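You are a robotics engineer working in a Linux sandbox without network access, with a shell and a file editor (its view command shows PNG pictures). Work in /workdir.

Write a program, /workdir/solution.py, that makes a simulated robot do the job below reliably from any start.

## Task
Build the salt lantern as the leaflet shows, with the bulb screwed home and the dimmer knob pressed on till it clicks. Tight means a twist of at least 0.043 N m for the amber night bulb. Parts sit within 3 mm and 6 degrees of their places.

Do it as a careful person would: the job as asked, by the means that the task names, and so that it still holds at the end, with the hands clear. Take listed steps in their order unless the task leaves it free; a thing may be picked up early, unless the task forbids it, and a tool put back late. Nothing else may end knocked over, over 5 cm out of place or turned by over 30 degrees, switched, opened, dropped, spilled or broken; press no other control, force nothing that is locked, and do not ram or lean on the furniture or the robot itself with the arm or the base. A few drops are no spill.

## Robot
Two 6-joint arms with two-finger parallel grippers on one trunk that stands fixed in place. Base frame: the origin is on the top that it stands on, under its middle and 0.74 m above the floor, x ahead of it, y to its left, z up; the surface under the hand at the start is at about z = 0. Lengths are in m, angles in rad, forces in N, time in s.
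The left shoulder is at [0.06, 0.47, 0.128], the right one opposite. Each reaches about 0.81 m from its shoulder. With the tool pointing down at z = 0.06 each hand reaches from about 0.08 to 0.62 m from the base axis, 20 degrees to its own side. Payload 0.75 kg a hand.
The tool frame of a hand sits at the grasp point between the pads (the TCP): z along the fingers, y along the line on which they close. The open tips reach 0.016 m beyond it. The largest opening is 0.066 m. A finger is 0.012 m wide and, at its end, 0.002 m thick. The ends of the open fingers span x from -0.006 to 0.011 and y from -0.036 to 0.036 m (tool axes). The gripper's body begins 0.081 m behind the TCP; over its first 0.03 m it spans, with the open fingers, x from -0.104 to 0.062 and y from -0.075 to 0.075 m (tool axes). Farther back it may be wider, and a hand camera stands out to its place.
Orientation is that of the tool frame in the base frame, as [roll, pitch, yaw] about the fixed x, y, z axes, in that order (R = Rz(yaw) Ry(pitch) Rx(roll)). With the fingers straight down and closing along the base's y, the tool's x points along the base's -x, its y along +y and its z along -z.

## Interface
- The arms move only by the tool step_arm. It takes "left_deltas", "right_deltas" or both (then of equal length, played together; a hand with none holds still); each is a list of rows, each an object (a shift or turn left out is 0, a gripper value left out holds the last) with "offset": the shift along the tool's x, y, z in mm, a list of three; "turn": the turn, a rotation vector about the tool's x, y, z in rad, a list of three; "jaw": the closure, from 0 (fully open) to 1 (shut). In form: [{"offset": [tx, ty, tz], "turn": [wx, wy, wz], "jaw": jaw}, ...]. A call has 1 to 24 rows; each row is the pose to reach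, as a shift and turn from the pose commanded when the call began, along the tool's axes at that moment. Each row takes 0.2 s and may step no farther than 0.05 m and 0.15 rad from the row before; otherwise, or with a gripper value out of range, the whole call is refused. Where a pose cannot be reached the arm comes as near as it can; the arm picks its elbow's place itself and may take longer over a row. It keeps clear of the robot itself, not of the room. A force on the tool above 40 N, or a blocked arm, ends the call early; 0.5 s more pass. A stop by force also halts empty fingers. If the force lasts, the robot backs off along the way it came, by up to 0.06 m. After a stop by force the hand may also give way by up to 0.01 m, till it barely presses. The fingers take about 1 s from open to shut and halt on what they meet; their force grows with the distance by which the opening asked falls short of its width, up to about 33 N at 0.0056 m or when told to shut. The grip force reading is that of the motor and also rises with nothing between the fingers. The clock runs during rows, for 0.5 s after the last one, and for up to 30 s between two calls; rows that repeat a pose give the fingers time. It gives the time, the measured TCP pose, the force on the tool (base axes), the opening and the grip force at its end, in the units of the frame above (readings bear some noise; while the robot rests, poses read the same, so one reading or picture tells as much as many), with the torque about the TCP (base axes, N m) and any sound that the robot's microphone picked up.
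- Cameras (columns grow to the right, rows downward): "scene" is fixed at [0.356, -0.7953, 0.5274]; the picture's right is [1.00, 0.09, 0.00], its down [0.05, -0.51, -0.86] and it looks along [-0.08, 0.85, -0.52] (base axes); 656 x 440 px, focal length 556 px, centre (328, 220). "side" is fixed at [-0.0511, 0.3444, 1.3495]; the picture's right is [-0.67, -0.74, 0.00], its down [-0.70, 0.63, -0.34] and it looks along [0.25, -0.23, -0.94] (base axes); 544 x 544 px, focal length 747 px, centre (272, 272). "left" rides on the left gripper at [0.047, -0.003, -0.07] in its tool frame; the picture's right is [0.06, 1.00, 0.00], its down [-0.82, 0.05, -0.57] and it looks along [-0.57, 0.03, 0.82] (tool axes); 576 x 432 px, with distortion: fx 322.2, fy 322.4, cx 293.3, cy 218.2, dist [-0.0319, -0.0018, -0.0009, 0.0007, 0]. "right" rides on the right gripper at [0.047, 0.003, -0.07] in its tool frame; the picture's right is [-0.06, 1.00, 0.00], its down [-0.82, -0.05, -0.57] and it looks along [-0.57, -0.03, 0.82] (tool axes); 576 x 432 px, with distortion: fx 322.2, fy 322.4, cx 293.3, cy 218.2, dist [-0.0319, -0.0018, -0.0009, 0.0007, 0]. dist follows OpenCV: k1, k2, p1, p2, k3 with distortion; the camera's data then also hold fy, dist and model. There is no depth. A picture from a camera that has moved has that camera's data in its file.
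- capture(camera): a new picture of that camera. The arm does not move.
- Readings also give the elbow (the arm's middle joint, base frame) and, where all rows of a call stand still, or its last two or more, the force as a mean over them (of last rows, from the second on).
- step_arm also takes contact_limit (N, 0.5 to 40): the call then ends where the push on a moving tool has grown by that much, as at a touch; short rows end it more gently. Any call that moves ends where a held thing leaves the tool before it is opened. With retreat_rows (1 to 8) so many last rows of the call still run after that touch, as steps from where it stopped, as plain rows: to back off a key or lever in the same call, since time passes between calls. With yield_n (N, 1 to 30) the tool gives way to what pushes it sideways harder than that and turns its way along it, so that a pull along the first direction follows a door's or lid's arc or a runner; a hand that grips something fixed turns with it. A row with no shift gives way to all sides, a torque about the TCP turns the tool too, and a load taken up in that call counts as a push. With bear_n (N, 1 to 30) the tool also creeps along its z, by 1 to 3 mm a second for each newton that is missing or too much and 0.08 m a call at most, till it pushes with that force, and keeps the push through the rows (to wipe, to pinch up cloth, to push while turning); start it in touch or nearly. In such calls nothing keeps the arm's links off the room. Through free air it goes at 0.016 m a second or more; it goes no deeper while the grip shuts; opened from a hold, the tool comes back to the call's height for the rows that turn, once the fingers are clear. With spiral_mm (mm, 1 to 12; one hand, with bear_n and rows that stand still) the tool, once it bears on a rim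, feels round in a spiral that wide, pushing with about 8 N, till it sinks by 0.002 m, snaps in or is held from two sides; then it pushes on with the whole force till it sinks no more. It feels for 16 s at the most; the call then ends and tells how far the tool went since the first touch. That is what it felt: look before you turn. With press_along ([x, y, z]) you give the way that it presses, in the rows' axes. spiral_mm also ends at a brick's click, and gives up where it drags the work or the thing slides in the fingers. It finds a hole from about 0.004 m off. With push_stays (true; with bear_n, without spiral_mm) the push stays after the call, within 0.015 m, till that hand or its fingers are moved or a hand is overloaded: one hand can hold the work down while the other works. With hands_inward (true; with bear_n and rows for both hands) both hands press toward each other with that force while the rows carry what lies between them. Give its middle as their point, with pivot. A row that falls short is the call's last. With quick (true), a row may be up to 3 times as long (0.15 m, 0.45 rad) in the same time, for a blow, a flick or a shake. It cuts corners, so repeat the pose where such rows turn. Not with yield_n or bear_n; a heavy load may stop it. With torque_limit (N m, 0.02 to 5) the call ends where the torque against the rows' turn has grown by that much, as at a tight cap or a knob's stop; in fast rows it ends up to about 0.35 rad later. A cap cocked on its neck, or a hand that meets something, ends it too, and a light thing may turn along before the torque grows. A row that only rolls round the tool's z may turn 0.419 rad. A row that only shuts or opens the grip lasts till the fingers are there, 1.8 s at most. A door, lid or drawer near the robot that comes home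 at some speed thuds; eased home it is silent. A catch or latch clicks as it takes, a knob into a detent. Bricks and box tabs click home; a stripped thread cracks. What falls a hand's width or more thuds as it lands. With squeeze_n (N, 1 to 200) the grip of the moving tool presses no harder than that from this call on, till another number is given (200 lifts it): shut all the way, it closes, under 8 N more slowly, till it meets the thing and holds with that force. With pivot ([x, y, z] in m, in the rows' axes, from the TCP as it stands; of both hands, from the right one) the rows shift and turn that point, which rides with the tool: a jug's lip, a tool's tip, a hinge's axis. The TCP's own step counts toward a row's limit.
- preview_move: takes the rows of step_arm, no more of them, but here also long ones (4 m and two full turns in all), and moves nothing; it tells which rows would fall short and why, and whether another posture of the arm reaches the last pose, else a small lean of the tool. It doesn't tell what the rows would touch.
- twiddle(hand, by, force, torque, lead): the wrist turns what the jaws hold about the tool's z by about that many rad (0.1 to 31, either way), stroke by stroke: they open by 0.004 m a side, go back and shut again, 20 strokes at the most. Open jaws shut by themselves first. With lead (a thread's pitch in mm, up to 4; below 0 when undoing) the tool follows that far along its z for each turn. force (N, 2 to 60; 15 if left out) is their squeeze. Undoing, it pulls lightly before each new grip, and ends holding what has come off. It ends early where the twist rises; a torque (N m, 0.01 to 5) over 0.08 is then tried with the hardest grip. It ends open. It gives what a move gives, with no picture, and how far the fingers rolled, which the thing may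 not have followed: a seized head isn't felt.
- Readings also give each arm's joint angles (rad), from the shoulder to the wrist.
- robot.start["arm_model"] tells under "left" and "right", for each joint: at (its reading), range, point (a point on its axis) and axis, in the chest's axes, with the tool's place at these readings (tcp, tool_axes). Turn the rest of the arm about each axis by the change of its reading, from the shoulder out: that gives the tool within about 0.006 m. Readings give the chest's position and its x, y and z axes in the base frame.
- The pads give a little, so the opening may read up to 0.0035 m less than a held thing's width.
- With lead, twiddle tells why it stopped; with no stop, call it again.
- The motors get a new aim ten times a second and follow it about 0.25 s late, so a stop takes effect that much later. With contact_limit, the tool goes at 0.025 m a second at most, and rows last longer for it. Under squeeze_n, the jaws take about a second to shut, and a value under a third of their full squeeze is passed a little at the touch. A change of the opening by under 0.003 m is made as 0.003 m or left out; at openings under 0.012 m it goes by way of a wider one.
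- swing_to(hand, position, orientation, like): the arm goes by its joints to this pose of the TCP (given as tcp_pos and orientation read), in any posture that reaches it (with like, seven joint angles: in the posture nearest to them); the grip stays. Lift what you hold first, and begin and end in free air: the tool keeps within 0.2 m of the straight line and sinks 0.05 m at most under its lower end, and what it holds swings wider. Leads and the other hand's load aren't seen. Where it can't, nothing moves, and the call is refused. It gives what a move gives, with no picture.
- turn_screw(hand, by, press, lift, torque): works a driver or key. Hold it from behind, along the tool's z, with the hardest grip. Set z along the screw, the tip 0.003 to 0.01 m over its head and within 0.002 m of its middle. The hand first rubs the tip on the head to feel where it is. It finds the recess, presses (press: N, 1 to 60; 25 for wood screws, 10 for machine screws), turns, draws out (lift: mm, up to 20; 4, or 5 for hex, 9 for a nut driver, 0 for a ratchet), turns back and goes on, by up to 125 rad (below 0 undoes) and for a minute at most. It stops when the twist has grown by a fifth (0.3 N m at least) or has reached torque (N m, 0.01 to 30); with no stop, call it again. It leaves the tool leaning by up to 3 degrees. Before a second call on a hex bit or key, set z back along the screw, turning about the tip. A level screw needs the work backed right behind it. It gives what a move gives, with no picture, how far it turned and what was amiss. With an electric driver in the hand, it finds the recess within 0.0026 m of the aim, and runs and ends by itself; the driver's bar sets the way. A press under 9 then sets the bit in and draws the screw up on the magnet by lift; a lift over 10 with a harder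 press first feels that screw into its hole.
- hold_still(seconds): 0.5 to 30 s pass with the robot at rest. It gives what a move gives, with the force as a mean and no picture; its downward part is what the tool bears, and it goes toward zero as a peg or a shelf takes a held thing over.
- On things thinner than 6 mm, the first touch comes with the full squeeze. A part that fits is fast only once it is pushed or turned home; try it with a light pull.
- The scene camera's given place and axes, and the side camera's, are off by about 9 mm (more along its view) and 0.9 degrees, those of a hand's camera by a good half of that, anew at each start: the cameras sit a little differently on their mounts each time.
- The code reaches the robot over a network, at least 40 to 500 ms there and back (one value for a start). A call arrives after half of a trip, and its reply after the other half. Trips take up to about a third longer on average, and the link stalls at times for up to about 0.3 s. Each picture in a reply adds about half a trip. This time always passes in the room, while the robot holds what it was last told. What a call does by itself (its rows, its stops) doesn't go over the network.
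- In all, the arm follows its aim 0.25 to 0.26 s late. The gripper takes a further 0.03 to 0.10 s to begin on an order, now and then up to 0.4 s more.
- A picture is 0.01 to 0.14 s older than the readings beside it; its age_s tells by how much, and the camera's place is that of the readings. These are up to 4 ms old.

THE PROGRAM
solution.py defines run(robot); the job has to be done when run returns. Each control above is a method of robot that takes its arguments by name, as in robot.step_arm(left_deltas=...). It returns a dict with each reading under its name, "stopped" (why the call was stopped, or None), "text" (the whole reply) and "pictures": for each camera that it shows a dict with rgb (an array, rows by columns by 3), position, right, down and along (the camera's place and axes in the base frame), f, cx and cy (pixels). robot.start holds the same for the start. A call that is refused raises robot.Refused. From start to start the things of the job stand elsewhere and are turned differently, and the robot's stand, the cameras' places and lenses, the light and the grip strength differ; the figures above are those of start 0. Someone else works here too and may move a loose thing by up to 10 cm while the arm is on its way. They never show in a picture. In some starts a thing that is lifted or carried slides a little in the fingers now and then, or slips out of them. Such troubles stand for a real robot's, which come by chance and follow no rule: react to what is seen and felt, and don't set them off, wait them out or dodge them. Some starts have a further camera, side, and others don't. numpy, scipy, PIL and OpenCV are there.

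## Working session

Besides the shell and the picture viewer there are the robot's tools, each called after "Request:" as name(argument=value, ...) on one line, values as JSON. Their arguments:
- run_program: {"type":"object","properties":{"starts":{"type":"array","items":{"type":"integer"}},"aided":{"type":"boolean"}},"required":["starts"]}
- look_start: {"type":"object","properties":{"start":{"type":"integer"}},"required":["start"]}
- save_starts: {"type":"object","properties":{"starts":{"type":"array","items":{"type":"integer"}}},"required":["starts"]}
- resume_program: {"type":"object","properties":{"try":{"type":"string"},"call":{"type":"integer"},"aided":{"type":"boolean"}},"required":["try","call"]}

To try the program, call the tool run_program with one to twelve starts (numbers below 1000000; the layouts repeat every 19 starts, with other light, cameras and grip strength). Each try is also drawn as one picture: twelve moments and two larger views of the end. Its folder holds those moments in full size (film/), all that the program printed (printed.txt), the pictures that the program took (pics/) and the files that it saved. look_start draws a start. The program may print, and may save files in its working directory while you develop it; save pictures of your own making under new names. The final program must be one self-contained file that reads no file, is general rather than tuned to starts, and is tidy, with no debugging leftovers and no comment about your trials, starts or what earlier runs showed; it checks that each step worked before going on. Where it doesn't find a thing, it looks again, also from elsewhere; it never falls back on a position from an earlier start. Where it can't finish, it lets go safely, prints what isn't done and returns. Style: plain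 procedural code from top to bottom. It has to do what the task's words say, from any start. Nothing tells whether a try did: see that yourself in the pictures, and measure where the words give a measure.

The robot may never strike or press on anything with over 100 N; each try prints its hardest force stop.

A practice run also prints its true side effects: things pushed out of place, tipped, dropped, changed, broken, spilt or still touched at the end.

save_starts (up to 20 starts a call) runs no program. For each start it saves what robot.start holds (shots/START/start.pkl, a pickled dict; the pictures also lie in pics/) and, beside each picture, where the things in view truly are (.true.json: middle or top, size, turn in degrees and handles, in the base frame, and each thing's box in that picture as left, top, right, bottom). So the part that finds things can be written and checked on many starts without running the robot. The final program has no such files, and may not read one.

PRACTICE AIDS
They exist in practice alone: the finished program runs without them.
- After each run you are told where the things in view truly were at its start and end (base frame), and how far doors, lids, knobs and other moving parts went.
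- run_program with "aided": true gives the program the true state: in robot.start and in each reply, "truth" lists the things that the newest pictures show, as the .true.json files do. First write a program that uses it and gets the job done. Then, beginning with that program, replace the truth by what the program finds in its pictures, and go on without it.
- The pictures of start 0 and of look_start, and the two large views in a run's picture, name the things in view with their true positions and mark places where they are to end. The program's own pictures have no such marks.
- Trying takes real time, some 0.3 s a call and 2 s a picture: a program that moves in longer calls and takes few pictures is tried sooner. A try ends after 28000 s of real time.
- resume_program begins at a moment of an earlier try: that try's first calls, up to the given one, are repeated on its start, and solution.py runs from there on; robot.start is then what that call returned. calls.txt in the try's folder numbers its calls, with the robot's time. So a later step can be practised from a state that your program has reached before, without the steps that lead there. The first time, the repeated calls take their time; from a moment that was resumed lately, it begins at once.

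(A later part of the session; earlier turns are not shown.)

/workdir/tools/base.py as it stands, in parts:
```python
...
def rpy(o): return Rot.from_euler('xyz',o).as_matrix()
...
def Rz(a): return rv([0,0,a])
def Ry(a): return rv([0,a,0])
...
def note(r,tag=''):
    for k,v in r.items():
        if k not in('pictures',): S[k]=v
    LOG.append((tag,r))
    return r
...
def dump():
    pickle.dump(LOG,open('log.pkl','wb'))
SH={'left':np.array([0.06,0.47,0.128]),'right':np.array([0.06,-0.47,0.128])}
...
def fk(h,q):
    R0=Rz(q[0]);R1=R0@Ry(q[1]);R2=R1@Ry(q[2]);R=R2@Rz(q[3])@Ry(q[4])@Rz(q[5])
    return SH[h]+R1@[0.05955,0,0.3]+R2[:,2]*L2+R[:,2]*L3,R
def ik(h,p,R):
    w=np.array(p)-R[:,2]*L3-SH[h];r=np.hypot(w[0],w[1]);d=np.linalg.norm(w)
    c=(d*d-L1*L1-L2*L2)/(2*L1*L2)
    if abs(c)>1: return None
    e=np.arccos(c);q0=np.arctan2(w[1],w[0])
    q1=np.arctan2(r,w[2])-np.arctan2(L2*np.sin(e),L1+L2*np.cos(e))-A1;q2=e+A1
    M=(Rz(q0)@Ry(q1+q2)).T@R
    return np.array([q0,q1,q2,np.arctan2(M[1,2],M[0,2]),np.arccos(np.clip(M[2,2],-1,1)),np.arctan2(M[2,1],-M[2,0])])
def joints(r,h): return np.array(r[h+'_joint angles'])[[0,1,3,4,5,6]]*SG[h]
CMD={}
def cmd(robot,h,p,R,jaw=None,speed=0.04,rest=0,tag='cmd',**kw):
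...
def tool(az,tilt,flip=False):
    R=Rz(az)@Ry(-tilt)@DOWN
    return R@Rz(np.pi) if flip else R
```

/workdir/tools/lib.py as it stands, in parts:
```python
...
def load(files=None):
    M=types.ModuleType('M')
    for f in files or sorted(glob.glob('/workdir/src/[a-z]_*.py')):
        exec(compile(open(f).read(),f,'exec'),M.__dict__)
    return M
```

```bash
cd /workdir && cat > tools/kp.py <<'E'
import sys;sys.path.insert(0,'tools')
import pickle,numpy as np
from base import *
np.set_printoptions(precision=2,suppress=True,linewidth=190)
def jac(h,q):
    R0=Rz(q[0]);R1=R0@Ry(q[1]);R2=R1@Ry(q[2]);R3=R2@Rz(q[3]);R4=R3@Ry(q[4]);R5=R4@Rz(q[5])
    s=SH[h];e=s+R1@[0.05955,0,0.3];w=e+R2[:,2]*.3;t=w+R5[:,2]*.1998
    ax=[R0[:,2],R1[:,1],R2[:,1],R3[:,2],R4[:,1],R5[:,2]];pt=[s,s,e,w,w,w]
    return np.array([np.r_[np.cross(a,t-p),a] for a,p in zip(ax,pt)]).T
L=pickle.load(open('runs/005_start4/log.pkl','rb'))
E=[];T=[];Q=[]
for t,r in L:
    if t!='ramp':continue
    h,p,R=r['cmd'];qc=ik(h,p,R);q=ik(h,r[h+'_tcp_pos'],rpy(r[h+'_orientation']))
    E.append(q-qc);T.append(jac(h,q).T@np.r_[r[h+'_force'],r[h+'_wrist_torque']]);Q.append(q)
E=np.array(E);T=np.array(T);Q=np.array(Q)
for j in range(6):
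    a=np.polyfit(E[:,j],T[:,j],1);print(j,a,'zero at',-a[1]/a[0]*1e3,'res',np.std(T[:,j]-np.polyval(a,E[:,j])),'range',T[:,j].min(),T[:,j].max())
for i in range(0,44): print(((Q[i]-Q[0])*1e3).round(1),(E[i]*1e3).round(1),T[i])
E
python3 tools/kp.py
```

```text
0 [-8.76  0.01] zero at 1.1911257383477702 res 0.2490731143469433 range -1.0413499999999998 0.4498200000000002
1 [-6.03  0.15] zero at 24.82893233670628 res 0.3382354390205911 range -0.7772374126591892 0.9136221046206547
2 [115.22   0.  ] zero at -0.010120280580333426 res 0.5130563456146943 range -1.568365536463547 1.5799696732773323
3 [10.19  0.1 ] zero at -10.21164455637588 res 0.08103458099677945 range -0.28214748512346693 0.1705672176429836
4 [-111.88    0.5 ] zero at 4.44003529048929 res 0.5239617710490071 range -1.0298001984447767 0.91633386775591
5 [ 1.1 -0. ] zero at 0.7127642318862865 res 0.02414956359483217 range -0.07178085022465565 0.06090099240349151
[0. 0. 0. 0. 0. 0.] [  0.4  -3.9   4.7 -12.4   6.9   8.7] [ 0.36  0.23  0.88  0.05  0.63 -0.  ]
[ 0.2  0.6 -1.2 -0.1  0.6  0.3] [ -0.2  -5.4   5.4 -13.7   6.4   7.8] [ 0.08 -0.14  0.63 -0.05  0.58 -0.02]
[ 1.2  2.4 -2.  -2.5 -2.6  2.4] [  0.1  -5.6   6.6 -17.4   1.9   8.8] [-0.28  0.18  0.88 -0.11  0.64 -0.02]
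[ 1.   5.9 -3.9  6.5 -0.3 -5.2] [-1.  -4.   6.8 -9.5  3.  -0. ] [-0.05  0.42  1.25 -0.06  0.71 -0.  ]
[ 1.1  7.2 -4.7  6.5 -0.7 -5.1] [ -1.7  -4.8   7.9 -10.8   1.4  -1.1] [0.36 0.15 1.15 0.1  0.74 0.03]
[ 2.6  7.8 -6.7  6.5  1.6 -5.5] [ -1.   -6.1   8.  -11.9   2.5  -2.8] [ 0.16  0.01  0.97 -0.05  0.7  -0.04]
[  4.8  13.9 -11.9   7.9   4.   -2.3] [  0.4  -2.1   4.8 -11.7   3.7  -0.8] [ 0.13  0.02  1.14  0.    0.78 -0.01]
[  4.8  14.1 -13.5   9.2   5.6  -1.1] [ -0.4  -3.9   5.1 -11.6   4.1  -0.7] [ 0.05  0.44  1.29 -0.03  0.74 -0.  ]
[  5.4  14.3 -14.3   9.    6.   -0.3] [ -0.6  -5.6   6.4 -13.1   3.4  -1.2] [-0.25  0.77  1.26 -0.13  0.64 -0.04]
[  4.9  16.3 -17.1  11.6   9.2  -3. ] [ -1.9  -5.6   5.6 -11.6   5.3  -5.1] [-0.08 -0.02  0.94 -0.04  0.7   0.  ]
[  7.   22.  -23.4  12.9  14.    2.1] [ -0.5  -1.9   1.2 -11.5   8.9  -1.2] [-0.11  0.3   1.29 -0.12  0.79 -0.03]
[  7.4  22.4 -24.4  12.7  14.5   2.6] [ -0.9  -3.5   2.2 -12.9   8.3  -1.9] [-0.33  0.09  0.95 -0.16  0.6  -0.02]
[  7.5  21.5 -22.9  14.1  12.    1.9] [ -1.7  -6.4   5.8 -12.7   4.5  -3.7] [-0.08 -0.34  0.65 -0.01  0.63  0.03]
[  8.7  28.5 -29.8  14.4  17.    4.8] [ -1.3  -1.4   0.9 -13.6   8.3  -2.1] [-0.17  0.59  1.58 -0.11  0.92  0.01]
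[  8.4  28.2 -29.5  16.2  15.1   5.4] [ -2.4  -3.7   3.2 -13.    5.3  -2.6] [-0.25 -0.21  0.68 -0.14  0.55 -0.03]
[  8.3  28.5 -29.6  17.1  15.    3.1] [ -3.3  -5.5   5.1 -13.3   4.   -6.1] [ 0.05  0.46  1.03 -0.01  0.59  0.01]
[ 10.8  28.9 -31.1  20.7  14.4   6.5] [ -1.6  -7.    5.6 -10.9   2.1  -4. ] [ 0.17  0.56  0.87 -0.01  0.51 -0.05]
[ 10.8  32.9 -32.   22.8  15.6   7.3] [ -2.3  -5.1   6.6 -10.    2.2  -4.4] [ 0.26  0.2   0.95  0.03  0.58 -0.02]
[ 10.9  31.9 -30.4  23.1  13.    7.1] [ -3.1  -8.   10.3 -10.9  -1.7  -5.8] [ 0.35  0.32  1.42  0.05  0.9  -0.03]
[ 11.1  34.  -32.7  22.7  15.2   7.6] [ -3.6  -8.    9.9 -12.5  -0.7  -6.5] [ 0.21  0.06  0.85  0.05  0.61 -0.01]
[ 13.3  39.6 -38.2  25.   19.3  10.4] [ -2.3  -4.4   6.4 -11.4   2.2  -4.8] [-0.15  0.09  0.87 -0.11  0.56 -0.04]
[ 13.5  39.8 -39.3  26.   20.2  10.1] [-1.3 -2.1  3.3 -9.2  4.4 -3.9] [ 0.08  0.91  1.   -0.03  0.38 -0.01]
[ 13.6  39.4 -38.3  26.   19.6  10.2] [-0.4 -0.5  2.3 -8.   5.  -2.7] [ 0.03  0.3   0.81 -0.02  0.44  0.01]
[ 14.   39.5 -38.8  25.4  19.9  11.9] [ 0.8  1.5 -0.1 -7.4  6.5  0.2] [ 0.19  0.06  0.48  0.01  0.29 -0.03]
[ 13.4  39.5 -38.4  26.9  15.7  11.4] [ 1.   3.5 -1.8 -4.7  3.4  0.9] [ 0.2  -0.4  -0.84  0.07 -0.41 -0.  ]
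[ 13.1  39.6 -38.3  27.9  15.6   8.7] [ 1.5  5.7 -3.6 -2.6  4.5 -0.5] [ 0.15 -0.24 -0.58  0.04 -0.3   0.  ]
[ 13.7  40.  -38.5  17.4  16.5   8.8] [  2.9   8.1  -5.9 -11.8   6.6   0.7] [-0.26 -0.63 -0.69 -0.03 -0.3   0.04]
[ 13.8  39.5 -37.8  17.3  16.2   8.9] [  3.8   9.6  -7.1 -10.7   7.5   2. ] [ 0.17  0.27  0.09  0.06 -0.11  0.01]
[ 12.5  39.4 -37.6  17.9  16.2   7.5] [ 3.3 11.4 -8.9 -9.   8.7  1.8] [ 0.4  -0.12 -0.74  0.13 -0.51 -0.  ]
[ 10.7  39.  -35.9  19.1  15.1   4.2] [ 2.3 13.  -9.3 -6.5  8.9 -0.3] [ 0.18 -0.58 -1.25  0.03 -0.66 -0.03]
[  7.8  38.8 -32.3  20.   14.9   0.9] [ 0.2 14.8 -7.7 -4.5  9.8 -2.4] [ 0.08  0.56 -0.62  0.   -0.63 -0.  ]
[  7.6  39.  -32.7  15.2  14.5   1.2] [  0.8  17.1 -10.1  -8.   10.7  -0.9] [-0.33 -0.04 -1.03 -0.03 -0.71  0.02]
[  7.5  38.7 -32.2  15.2  14.4   1.1] [  1.5  18.7 -11.6  -6.8  11.7   0.2] [-0.   -0.04 -0.88 -0.01 -0.62 -0.02]
[  7.3  36.9 -21.   13.6   2.7   1.2] [ 2.1 19.  -2.3 -7.2  1.2  1.5] [ 0.09  0.39 -0.89  0.06 -0.77 -0.01]
[  6.6  37.  -20.9  13.3   4.5  -1.2] [ 2.2 21.1 -4.3 -6.3  4.3  0.4] [-0.1   0.02 -1.4   0.03 -1.03  0.02]
[  6.4  36.4 -20.   13.4   4.2  -1.4] [ 2.8 22.5 -5.3 -5.   5.1  1.3] [ 0.29  0.19 -1.19  0.16 -0.92  0.03]
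[  5.3  35.  -18.9  13.7   3.6  -4.4] [ 2.5 23.  -6.2 -3.5  5.7 -0.5] [-0.31 -0.29 -1.47 -0.02 -0.98  0.03]
[  5.2  34.1 -18.2  13.7   3.8  -4.4] [ 3.3 24.2 -7.5 -2.3  7.1  0.7] [-0.26 -0.25 -1.35 -0.01 -0.91  0.04]
[  4.1  30.2 -14.4   5.    0.9  -5.9] [ 2.9 22.3 -5.7 -9.9  5.4  0.5] [-0.01  0.26 -1.2   0.09 -0.95  0.05]
[ 4.  26.  -9.9  5.   0.6 -6. ] [ 3.6 20.  -3.3 -8.6  6.4  1.6] [ 0.05 -0.29 -1.5   0.11 -0.97  0.02]
[ 3.9 25.6 -9.7  5.   0.8 -6.1] [ 4.3 21.7 -5.  -7.4  7.7  2.7] [-0.21  0.24 -0.7  -0.05 -0.61  0.01]
[ 1.6 25.1 -9.3  2.9  0.6 -5.3] [ 2.8 23.2 -6.7 -8.3  8.7  4.6] [ 0.34 -0.78 -1.57  0.14 -0.88 -0.01]
[ 0.8 24.7 -9.   4.   0.8 -8.4] [ 2.9 24.8 -8.3 -6.  10.2  2.7] [ 0.45 -0.02 -1.2   0.15 -0.91 -0.01]
[ 0.  22.1 -9.3  4.6  1.7 -9.3] [  2.9  24.2 -10.6  -4.2  12.3   3. ] [-0.07 -0.44 -1.55  0.03 -0.95  0.01]
```

```bash
cd /workdir && cp tools/base.py solution.py && cat >> solution.py <<'E'
def rows_cmd(robot,h,qs,tag):
    p0,R0=CMD[h];rows=[]
    for q in qs:
        p,R=fk(h,q);rows.append({'offset':list(map(float,R0.T@(p-p0)*1000)),'turn':list(map(float,Rot.from_matrix(R0.T@R).as_rotvec()))})
    r=robot.step_arm(**{h+'_deltas':rows});CMD[h]=(p,R);r['cmd']=(h,p,R);note(r,tag)
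    if r['stopped']: print('!!',r['stopped'])
def run(robot):
    note(robot.start,'start')
    h='right';rng=np.random.default_rng(0)
    cmd(robot,'left',[0.25,0.38,0.27],tool(0,0))
    for n,(p,R) in enumerate([([0.30,0.0,0.19],tool(1.2,0.4)),([0.33,-0.15,0.19],tool(0.3,0.0))]):
        cmd(robot,h,p,R,rest=2)
        q0=ik(h,p,R);up=ik(h,np.array(p)+[0,0,.01],R)-q0;d=np.where(np.abs(up)>1e-4,np.sign(up),1)
        A=np.array([15,50,40,25,30,25])*1e-3*d
        for mode,prof in dict(fast=[1,1,1,0,0],med=[1,1,1,.66,.33,0,0],slow=[1,1,1,.85,.7,.55,.4,.3,.2,.1,0,0],ease=[1,1,1,.5,.25,.12,.06,.03,0,0],
                              dither=[(1-k/20)*(-1)**k*.8 for k in range(21)]+[0,0],dither2=[(1-k/20)*(-1)**(k//2)*.6 for k in range(21)]+[0,0]).items():
            for k in range(10):
                q=q0+rng.normal(0,.003,6)*(k>3)
                rows_cmd(robot,h,[q+A*s for s in prof],f'{n}{mode}')
    dump()
E
cat > tools/rep.py <<'E'
import sys;sys.path.insert(0,'tools')
import pickle,numpy as np
from base import *
np.set_printoptions(precision=1,suppress=True,linewidth=190,formatter={'float':lambda x:f'{x:5.1f}'})
for run in sys.argv[1:]:
  L=pickle.load(open(run+'/log.pkl','rb'));D={}
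  for t,r in L:
    if t[0] not in '0123':continue
    h,p,R=r['cmd'];qc=ik(h,p,R);q=ik(h,r[h+'_tcp_pos'],rpy(r[h+'_orientation']))
    D.setdefault(t,[]).append(np.r_[q-qc,r[h+'_tcp_pos']-p]*1e3)
  for t,e in D.items():
    e=np.array(e);print(f'{t:9s}',e.mean(0)[:6],'same',e[:4].std(0,ddof=1),'all',e.std(0,ddof=1))
E
```

```text
(no output)
```

Request:
run_program(starts=[4])

```text
start 4: the program crashed; ended at 102 s after 43 calls; force stops 0; side effects: none; picture: runs/006_start4/film.png
truly, at the start (base frame, m): lantern plinth middle [0.261, 0.007, 0.034], turned -174.0 degrees; brass reflector middle [0.082, -0.208, 0.006], turned 4.0 degrees; grooved post middle [0.321, -0.15, 0.069], turned -90.0 degrees; grooved post middle [0.321, -0.22, 0.069], turned -90.0 degrees; grooved post middle [0.391, -0.15, 0.069], turned -90.0 degrees; grooved post middle [0.391, -0.22, 0.069], turned -90.0 degrees; salt tile middle [0.231, 0.175, 0.056], turned -90.0 degrees; salt tile middle [0.281, 0.175, 0.056], turned -90.0 degrees; salt tile middle [0.331, 0.175, 0.056], turned -90.0 degrees; salt tile middle [0.381, 0.175, 0.056], turned -90.0 degrees; lantern roof middle [0.286, 0.335, 0.026], turned -90.0 degrees; salt dome middle [0.184, -0.365, 0.027], turned 120.0 degrees; amber night bulb middle [0.119, -0.193, 0.013], turned 11.0 degrees; brass dimmer knob middle [0.413, -0.284, 0.014], turned -40.0 degrees; project board middle [0.306, 0.0, 0.011], turned -90.0 degrees; lantern leaflet middle [0.567, 0.03, 0.133], turned -89.0 degrees
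truly, at the end (base frame, m): lantern plinth middle [0.261, 0.007, 0.034], turned -174.0 degrees; brass reflector middle [0.082, -0.208, 0.006], turned 4.0 degrees; grooved post middle [0.321, -0.15, 0.069], turned -90.0 degrees; grooved post middle [0.321, -0.22, 0.069], turned -90.0 degrees; grooved post middle [0.391, -0.15, 0.069], turned -90.0 degrees; grooved post middle [0.391, -0.22, 0.069], turned -90.0 degrees; salt tile middle [0.231, 0.175, 0.056], turned -90.0 degrees; salt tile middle [0.281, 0.175, 0.056], turned -90.0 degrees; salt tile middle [0.331, 0.175, 0.056], turned -90.0 degrees; salt tile middle [0.381, 0.175, 0.056], turned -90.0 degrees; lantern roof middle [0.286, 0.335, 0.026], turned -90.0 degrees; salt dome middle [0.184, -0.365, 0.027], turned 120.0 degrees; amber night bulb middle [0.119, -0.193, 0.013], turned 11.0 degrees; brass dimmer knob middle [0.413, -0.284, 0.014], turned -40.0 degrees; project board middle [0.306, 0.0, 0.011], turned -90.0 degrees; lantern leaflet middle [0.567, 0.03, 0.133], turned -89.0 degrees
Traceback (most recent call last):
  File "solution.py", line 88, in run
    rows_cmd(robot,h,[q+A*s for s in prof],f'{n}{mode}')
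    ~~~~~~~~^^^^^^^^^^^^^^^^^^^^^^^^^^^^^^^^^^^^^^^^^^^^
  File "solution.py", line 74, in rows_cmd
    r=robot.step_arm(**{h+'_deltas':rows});CMD[h]=(p,R);r['cmd']=(h,p,R);note(r,tag)
Refused: row 2 steps farther than a row can; nothing moved
```

```bash
cd /workdir && sed -i 's/(-1)\*\*k\*.8/(-1)**k*.45/; s/(-1)\*\*(k\/\/2)\*.6/(-1)**(k\/\/2)*.42/' solution.py && sed -i "s/^def run(robot):/def run(robot):\n    try: run2(robot)\n    finally: dump()\ndef run2(robot):/" solution.py && tail -20 solution.py | head -8
```

```text
        p,R=fk(h,q);rows.append({'offset':list(map(float,R0.T@(p-p0)*1000)),'turn':list(map(float,Rot.from_matrix(R0.T@R).as_rotvec()))})
    r=robot.step_arm(**{h+'_deltas':rows});CMD[h]=(p,R);r['cmd']=(h,p,R);note(r,tag)
    if r['stopped']: print('!!',r['stopped'])
def run(robot):
    try: run2(robot)
    finally: dump()
def run2(robot):
    note(robot.start,'start')
```

Request:
run_program(starts=[4], aided=true)

```text
start 4: the program ran to its end; ended at 415 s after 123 calls; force stops 0; side effects: none; picture: runs/007_start4/film.png
truly, at the start (base frame, m): lantern plinth middle [0.261, 0.007, 0.034], turned -174.0 degrees; brass reflector middle [0.082, -0.208, 0.006], turned 4.0 degrees; grooved post middle [0.321, -0.15, 0.069], turned -90.0 degrees; grooved post middle [0.321, -0.22, 0.069], turned -90.0 degrees; grooved post middle [0.391, -0.15, 0.069], turned -90.0 degrees; grooved post middle [0.391, -0.22, 0.069], turned -90.0 degrees; salt tile middle [0.231, 0.175, 0.056], turned -90.0 degrees; salt tile middle [0.281, 0.175, 0.056], turned -90.0 degrees; salt tile middle [0.331, 0.175, 0.056], turned -90.0 degrees; salt tile middle [0.381, 0.175, 0.056], turned -90.0 degrees; lantern roof middle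 [0.286, 0.335, 0.026], turned -90.0 degrees; salt dome middle [0.184, -0.365, 0.027], turned 120.0 degrees; amber night bulb middle [0.119, -0.193, 0.013], turned 11.0 degrees; brass dimmer knob middle [0.413, -0.284, 0.014], turned -40.0 degrees; project board middle [0.306, 0.0, 0.011], turned -90.0 degrees; lantern leaflet middle [0.567, 0.03, 0.133], turned -89.0 degrees
truly, at the end (base frame, m): lantern plinth middle [0.261, 0.007, 0.034], turned -174.0 degrees; brass reflector middle [0.082, -0.208, 0.006], turned 4.0 degrees; grooved post middle [0.321, -0.15, 0.069], turned -90.0 degrees; grooved post middle [0.321, -0.22, 0.069], turned -90.0 degrees; grooved post middle [0.391, -0.15, 0.069], turned -90.0 degrees; grooved post middle [0.391, -0.22, 0.069], turned -90.0 degrees; salt tile middle [0.231, 0.175, 0.056], turned -90.0 degrees; salt tile middle [0.281, 0.175, 0.056], turned -90.0 degrees; salt tile middle [0.331, 0.175, 0.056], turned -90.0 degrees; salt tile middle [0.381, 0.175, 0.056], turned -90.0 degrees; lantern roof middle [0.286, 0.335, 0.026], turned -90.0 degrees; salt dome middle [0.184, -0.365, 0.027], turned 120.0 degrees; amber night bulb middle [0.119, -0.193, 0.013], turned 11.0 degrees; brass dimmer knob middle [0.413, -0.284, 0.014], turned -40.0 degrees; project board middle [0.306, 0.0, 0.011], turned -90.0 degrees; lantern leaflet middle [0.567, 0.03, 0.133], turned -89.0 degrees
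```

```bash
cd /workdir && python3 tools/rep.py runs/007_start4
```

```text
0fast     [  3.8  -6.9  -5.6 -11.9   6.1   3.6] same [  2.0   3.1   6.0   3.8   7.0   3.2   0.4   0.3   0.4] all [  2.0   2.1   4.6   4.3   5.7   4.3   0.3   0.3   0.5]
0med      [  4.1  -7.3  -4.1 -10.4   3.1   3.5] same [  1.4   2.7   4.2   2.2   3.9   2.6   0.3   0.5   0.5] all [  1.7   2.4   3.6   4.1   3.5   3.4   0.3   0.4   0.5]
0slow     [  4.9  -7.1  -2.1 -12.8   1.5   4.0] same [  0.5   0.8   2.5   2.9   2.2   1.2   0.4   0.3   0.5] all [  0.8   2.7   3.1   2.2   2.9   2.9   0.3   0.3   1.2]
0ease     [  4.6  -7.0  -2.2 -11.8   0.9   3.7] same [  1.5   1.6   3.2   2.4   2.2   2.4   0.3   0.5   0.6] all [  1.1   2.2   3.3   1.7   3.3   2.1   0.3   0.4   1.0]
0dither   [  1.6   4.9   1.8  -9.3   1.4   1.0] same [  0.6   2.4   2.4   1.7   3.7   2.0   0.7   0.5   0.7] all [  0.9   2.3   2.1   2.6   3.7   3.3   0.6   0.5   1.0]
0dither2  [  1.9   5.8   4.0 -10.7   1.3   2.0] same [  0.4   1.3   1.7   2.4   2.5   2.0   0.4   0.4   0.3] all [  0.5   1.3   1.7   1.9   2.9   3.0   0.6   0.5   1.1]
1fast     [  2.2  -9.4  -3.3  -3.0   0.6   2.0] same [  1.3   1.8   0.6   1.6   1.9   1.4   0.2   0.2   0.7] all [  1.3   1.1   0.8   1.4   2.2   1.6   0.3   0.4   0.5]
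1med      [  2.4  -7.4  -5.3  -3.6   4.1   2.1] same [  1.0   0.7   2.6   1.5   2.4   1.9   0.6   0.4   0.5] all [  0.8   1.5   2.9   1.5   3.5   2.4   0.5   0.3   0.8]
1slow     [  2.7  -8.6  -3.2  -2.5   1.3   2.2] same [  1.5   1.8   2.0   0.9   1.5   1.8   0.3   0.5   0.2] all [  1.3   1.6   3.1   1.3   2.1   2.4   0.3   0.6   1.1]
1ease     [  2.0 -10.7  -1.3  -3.3  -0.6   1.3] same [  0.5   2.1   2.5   2.9   1.9   1.8   0.5   0.4   0.4] all [  0.8   1.4   1.6   2.0   1.4   2.7   0.4   0.3   0.3]
1dither   [ -0.1   1.6   3.2  -4.8   0.3  -1.5] same [  1.2   0.9   2.3   1.6   3.2   1.1   0.2   0.4   0.5] all [  1.0   1.5   2.2   1.5   2.7   1.4   0.4   0.3   1.1]
1dither2  [  0.6   3.5   2.4  -5.3   0.4   0.3] same [  0.4   2.3   0.5   0.6   0.7   0.7   0.1   0.2   0.8] all [  1.1   1.6   1.5   1.5   2.2   1.3   0.4   0.2   0.7]
```

```bash
cd /workdir && cat > tools/kp2.py <<'E'
import sys;sys.path.insert(0,'tools')
import pickle,numpy as np
from base import *
np.set_printoptions(precision=1,suppress=True,linewidth=190,formatter={'float':lambda x:f'{x:5.1f}'})
L=pickle.load(open('runs/005_start4/log.pkl','rb'));q0=None;D=[]
for t,r in L:
    if t!='ramp':continue
    h,p,R=r['cmd'];qc=ik(h,p,R);q=joints(r,h);q2=ik(h,r[h+'_tcp_pos'],rpy(r[h+'_orientation']))
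    if q0 is None:q0=q
    pf,Rf=fk(h,q)
    D.append(np.r_[(q-q0),q-qc,pf-r[h+'_tcp_pos'],Rot.from_matrix(Rf@rpy(r[h+'_orientation']).T).as_rotvec()]*1e3)
D=np.array(D)
for d in D[:44:2]:print(d[:6],d[6:12],d[12:])
print(D[:,12:].std(0),D[:,12:].mean(0))
L=pickle.load(open('runs/007_start4/log.pkl','rb'));D={}
for t,r in L:
    if t[0] not in '0123':continue
    h,p,R=r['cmd'];qc=ik(h,p,R);q=joints(r,h)
    D.setdefault(t,[]).append(np.r_[q-qc,fk(h,q)[0]-p]*1e3)
for t,e in D.items():
    e=np.array(e);print(f'{t:9s}',e.mean(0)[:6],'all',e.std(0,ddof=1))
for t,r in L[5:12]: print(r['left_tcp_pos'],r['left_orientation'],r['left_joint angles'])
V=[r for t,r in pickle.load(open('runs/004_start4/log.pkl','rb')) if r.get('pictures')]
print({k:v for k,v in V[3]['pictures'][list(V[3]['pictures'])[0]].items() if k!='rgb'})
E
python3 tools/kp2.py
```

```text
[  0.0   0.0   0.0   0.0   0.0   0.0] [  0.8  -2.6   3.9 -13.4   7.9   9.4] [ -0.0   0.0  -0.5  -1.8   0.1  -0.0]
[  0.0   1.0   0.0   0.0  -3.0   0.0] [ -0.8  -5.6   7.9 -15.8   2.5   7.0] [ -0.0  -0.4  -0.5  -1.2   1.6   0.6]
[  0.0   7.0  -5.0   7.0   0.0  -6.0] [ -2.4  -3.6   6.9 -11.2   3.1  -1.4] [  0.4  -0.2  -0.4  -1.9   0.4  -0.3]
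[  4.0  14.0 -12.0   9.0   4.0  -4.0] [  0.0  -0.6   3.9 -11.6   4.7  -1.8] [  0.2  -0.0  -0.5  -1.5   0.5   0.6]
[  5.0  14.0 -16.0  11.0   7.0  -2.0] [ -0.6  -4.6   3.9 -12.0   5.3  -2.2] [ -0.0   0.3   0.2  -0.1   0.8   0.9]
[  7.0  21.0 -23.0  14.0  13.0   0.0] [ -0.2  -1.6   0.9 -11.4   8.9  -2.6] [ -0.1   0.1  -0.1  -0.2  -0.4   1.7]
[  7.0  21.0 -23.0  14.0  13.0   1.0] [ -1.8  -5.6   4.9 -13.8   6.5  -4.0] [  0.2  -0.3  -0.3  -2.3  -0.2   0.4]
[  9.0  28.0 -30.0  16.0  16.0   3.0] [ -1.4  -2.6   1.9 -14.2   7.1  -4.4] [ -0.3   0.1  -0.3  -2.3  -0.9   3.0]
[ 11.0  28.0 -31.0  21.0  14.0   7.0] [ -1.0  -6.6   4.9 -11.6   2.7  -2.8] [ -0.2   0.1  -0.0  -0.5  -0.1  -0.4]
[ 11.0  33.0 -31.0  25.0  14.0   7.0] [ -2.6  -5.6   8.9 -10.0   0.3  -5.2] [ -0.4   0.2  -0.9  -2.3   2.4   0.0]
[ 12.0  38.0 -37.0  26.0  18.0   8.0] [ -3.2  -4.6   6.9 -11.4   1.9  -6.6] [  0.4  -0.3  -0.0  -0.2  -0.6   0.7]
[ 12.0  38.0 -38.0  26.0  20.0   8.0] [ -1.6  -0.6   1.9  -9.0   6.3  -4.2] [  0.6  -0.5   0.1  -1.4  -1.0   0.5]
[ 12.0  38.0 -38.0  28.0  16.0   8.0] [  0.0   3.4  -2.1  -4.6   4.7  -1.8] [  0.4  -0.4   0.1  -1.0  -0.5   1.6]
[ 12.0  38.0 -38.0  19.0  16.0   7.0] [  1.6   7.4  -6.1 -11.2   7.1  -0.4] [  0.5  -0.3   0.4   0.4  -0.0  -0.2]
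[ 12.0  38.0 -38.0  19.0  16.0   7.0] [  3.2  11.4 -10.1  -8.8   9.5   2.0] [  0.1   0.1   0.4   0.4  -0.0  -0.2]
[  7.0  38.0 -33.0  21.0  14.0   0.0] [ -0.2  15.4  -9.1  -4.4   9.9  -2.6] [  0.3   0.2   0.2   0.6  -0.4  -0.1]
[  7.0  38.0 -31.0  16.0  14.0   0.0] [  1.4  19.4 -11.1  -7.0  12.3  -0.2] [ -0.0  -0.2  -0.6  -1.7   0.5   0.4]
[  7.0  36.0 -21.0  14.0   4.0  -2.0] [  3.0  21.4  -5.1  -6.6   4.7   0.2] [ -0.3   0.3   0.1  -0.1  -0.4   1.1]
[  5.0  35.0 -19.0  14.0   4.0  -4.0] [  2.6  24.4  -7.1  -4.2   7.1   0.6] [  0.0  -0.1  -0.5  -1.9   0.7  -0.7]
[  4.0  29.0 -14.0   5.0   0.0  -6.0] [  3.2  22.4  -6.1 -10.8   5.5   1.0] [  0.0   0.0   0.0  -0.3  -0.7  -0.0]
[  4.0  24.0  -9.0   5.0   0.0  -6.0] [  4.8  21.4  -5.1  -8.4   7.9   3.4] [ -0.1  -0.0   0.1  -0.3  -0.7  -0.0]
[  0.0  24.0  -9.0   5.0   0.0  -9.0] [  2.4  25.4  -9.1  -6.0  10.3   2.8] [  0.3   0.0  -0.1  -0.1   0.0  -0.5]
[  0.3   0.2   0.4   0.9   0.8   0.9] [  0.0   0.0  -0.0  -0.5  -0.1   0.5]
0fast     [  4.2  -6.3  -5.6 -12.1   6.7   3.7] all [  2.0   2.2   4.3   4.5   5.2   4.2   0.3   0.3   0.5]
0med      [  4.0  -7.0  -4.7 -10.3   4.0   2.2] all [  1.5   2.6   3.5   3.3   3.1   2.7   0.3   0.6   0.6]
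0slow     [  5.1  -6.6  -2.7 -12.9   2.7   3.3] all [  0.5   2.9   3.1   2.1   3.0   2.9   0.4   0.3   1.3]
0ease     [  4.7  -6.7  -2.3 -11.3   1.5   2.4] all [  0.9   2.1   3.0   1.4   2.8   2.3   0.4   0.4   1.2]
0dither   [  1.4   4.5   2.3  -9.3   1.3   1.1] all [  1.3   2.1   1.4   2.3   3.6   3.0   0.7   0.6   1.2]
0dither2  [  2.2   6.0   3.0 -10.9   2.2   1.9] all [  0.8   1.3   1.9   2.5   2.9   3.2   0.6   0.6   1.2]
1fast     [  2.1  -9.3  -3.4  -2.5   1.1   0.8] all [  1.5   1.0   1.3   1.5   2.3   1.3   0.5   0.5   0.6]
1med      [  2.6  -7.0  -5.4  -3.0   4.6   0.7] all [  0.8   1.8   2.9   1.4   3.2   2.5   0.4   0.3   0.9]
1slow     [  2.5  -8.9  -2.6  -2.0   0.9   0.8] all [  1.5   1.8   2.8   1.2   2.6   2.3   0.5   0.5   1.2]
1ease     [  2.5 -10.2  -1.9  -3.2   0.0   0.6] all [  1.2   1.1   1.4   1.6   1.6   2.2   0.4   0.4   0.4]
1dither   [ -0.1   1.6   3.1  -3.7   0.6  -2.5] all [  1.2   1.9   2.2   1.5   2.3   1.6   0.6   0.3   1.1]
1dither2  [  0.5   3.6   2.6  -4.8   0.8  -1.0] all [  1.4   1.2   1.3   1.4   1.7   1.5   0.5   0.3   0.7]
[0.2517, 0.38, 0.2684] [-3.136, 0.0, 3.139] [0.436, -0.478, 0.0, 1.894, 0.005, 1.726, 0.435]
[0.2513, 0.38, 0.2685] [-3.136, -0.002, 3.139] [0.436, -0.478, 0.0, 1.894, 0.005, 1.726, 0.435]
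[0.2512, 0.3801, 0.2685] [-3.136, -0.002, 3.139] [0.435, -0.478, 0.0, 1.894, 0.005, 1.726, 0.435]
[0.2511, 0.3801, 0.2685] [-3.136, -0.002, 3.139] [0.435, -0.478, 0.0, 1.894, 0.005, 1.726, 0.435]
[0.251, 0.3802, 0.2685] [-3.136, -0.002, 3.139] [0.435, -0.478, 0.0, 1.894, 0.005, 1.726, 0.435]
[0.2509, 0.3802, 0.2685] [-3.136, -0.002, 3.139] [0.435, -0.48, 0.0, 1.895, 0.005, 1.726, 0.435]
[0.2508, 0.3803, 0.2685] [-3.136, -0.002, 3.139] [0.435, -0.48, 0.0, 1.895, 0.005, 1.726, 0.435]
{'position': array([  0.2,   0.0,   0.3]), 'right': array([  0.2,   1.0,  -0.0]), 'down': array([  0.9,  -0.2,   0.5]), 'along': array([  0.4,  -0.1,  -0.9]), 'f': 322.2, 'cx': 293.3, 'cy': 218.2, 'fy': 322.4, 'dist': array([ -0.0,  -0.0,  -0.0,   0.0,   0.0]), 'model': 'radial', 'age_s': 0.046}
```

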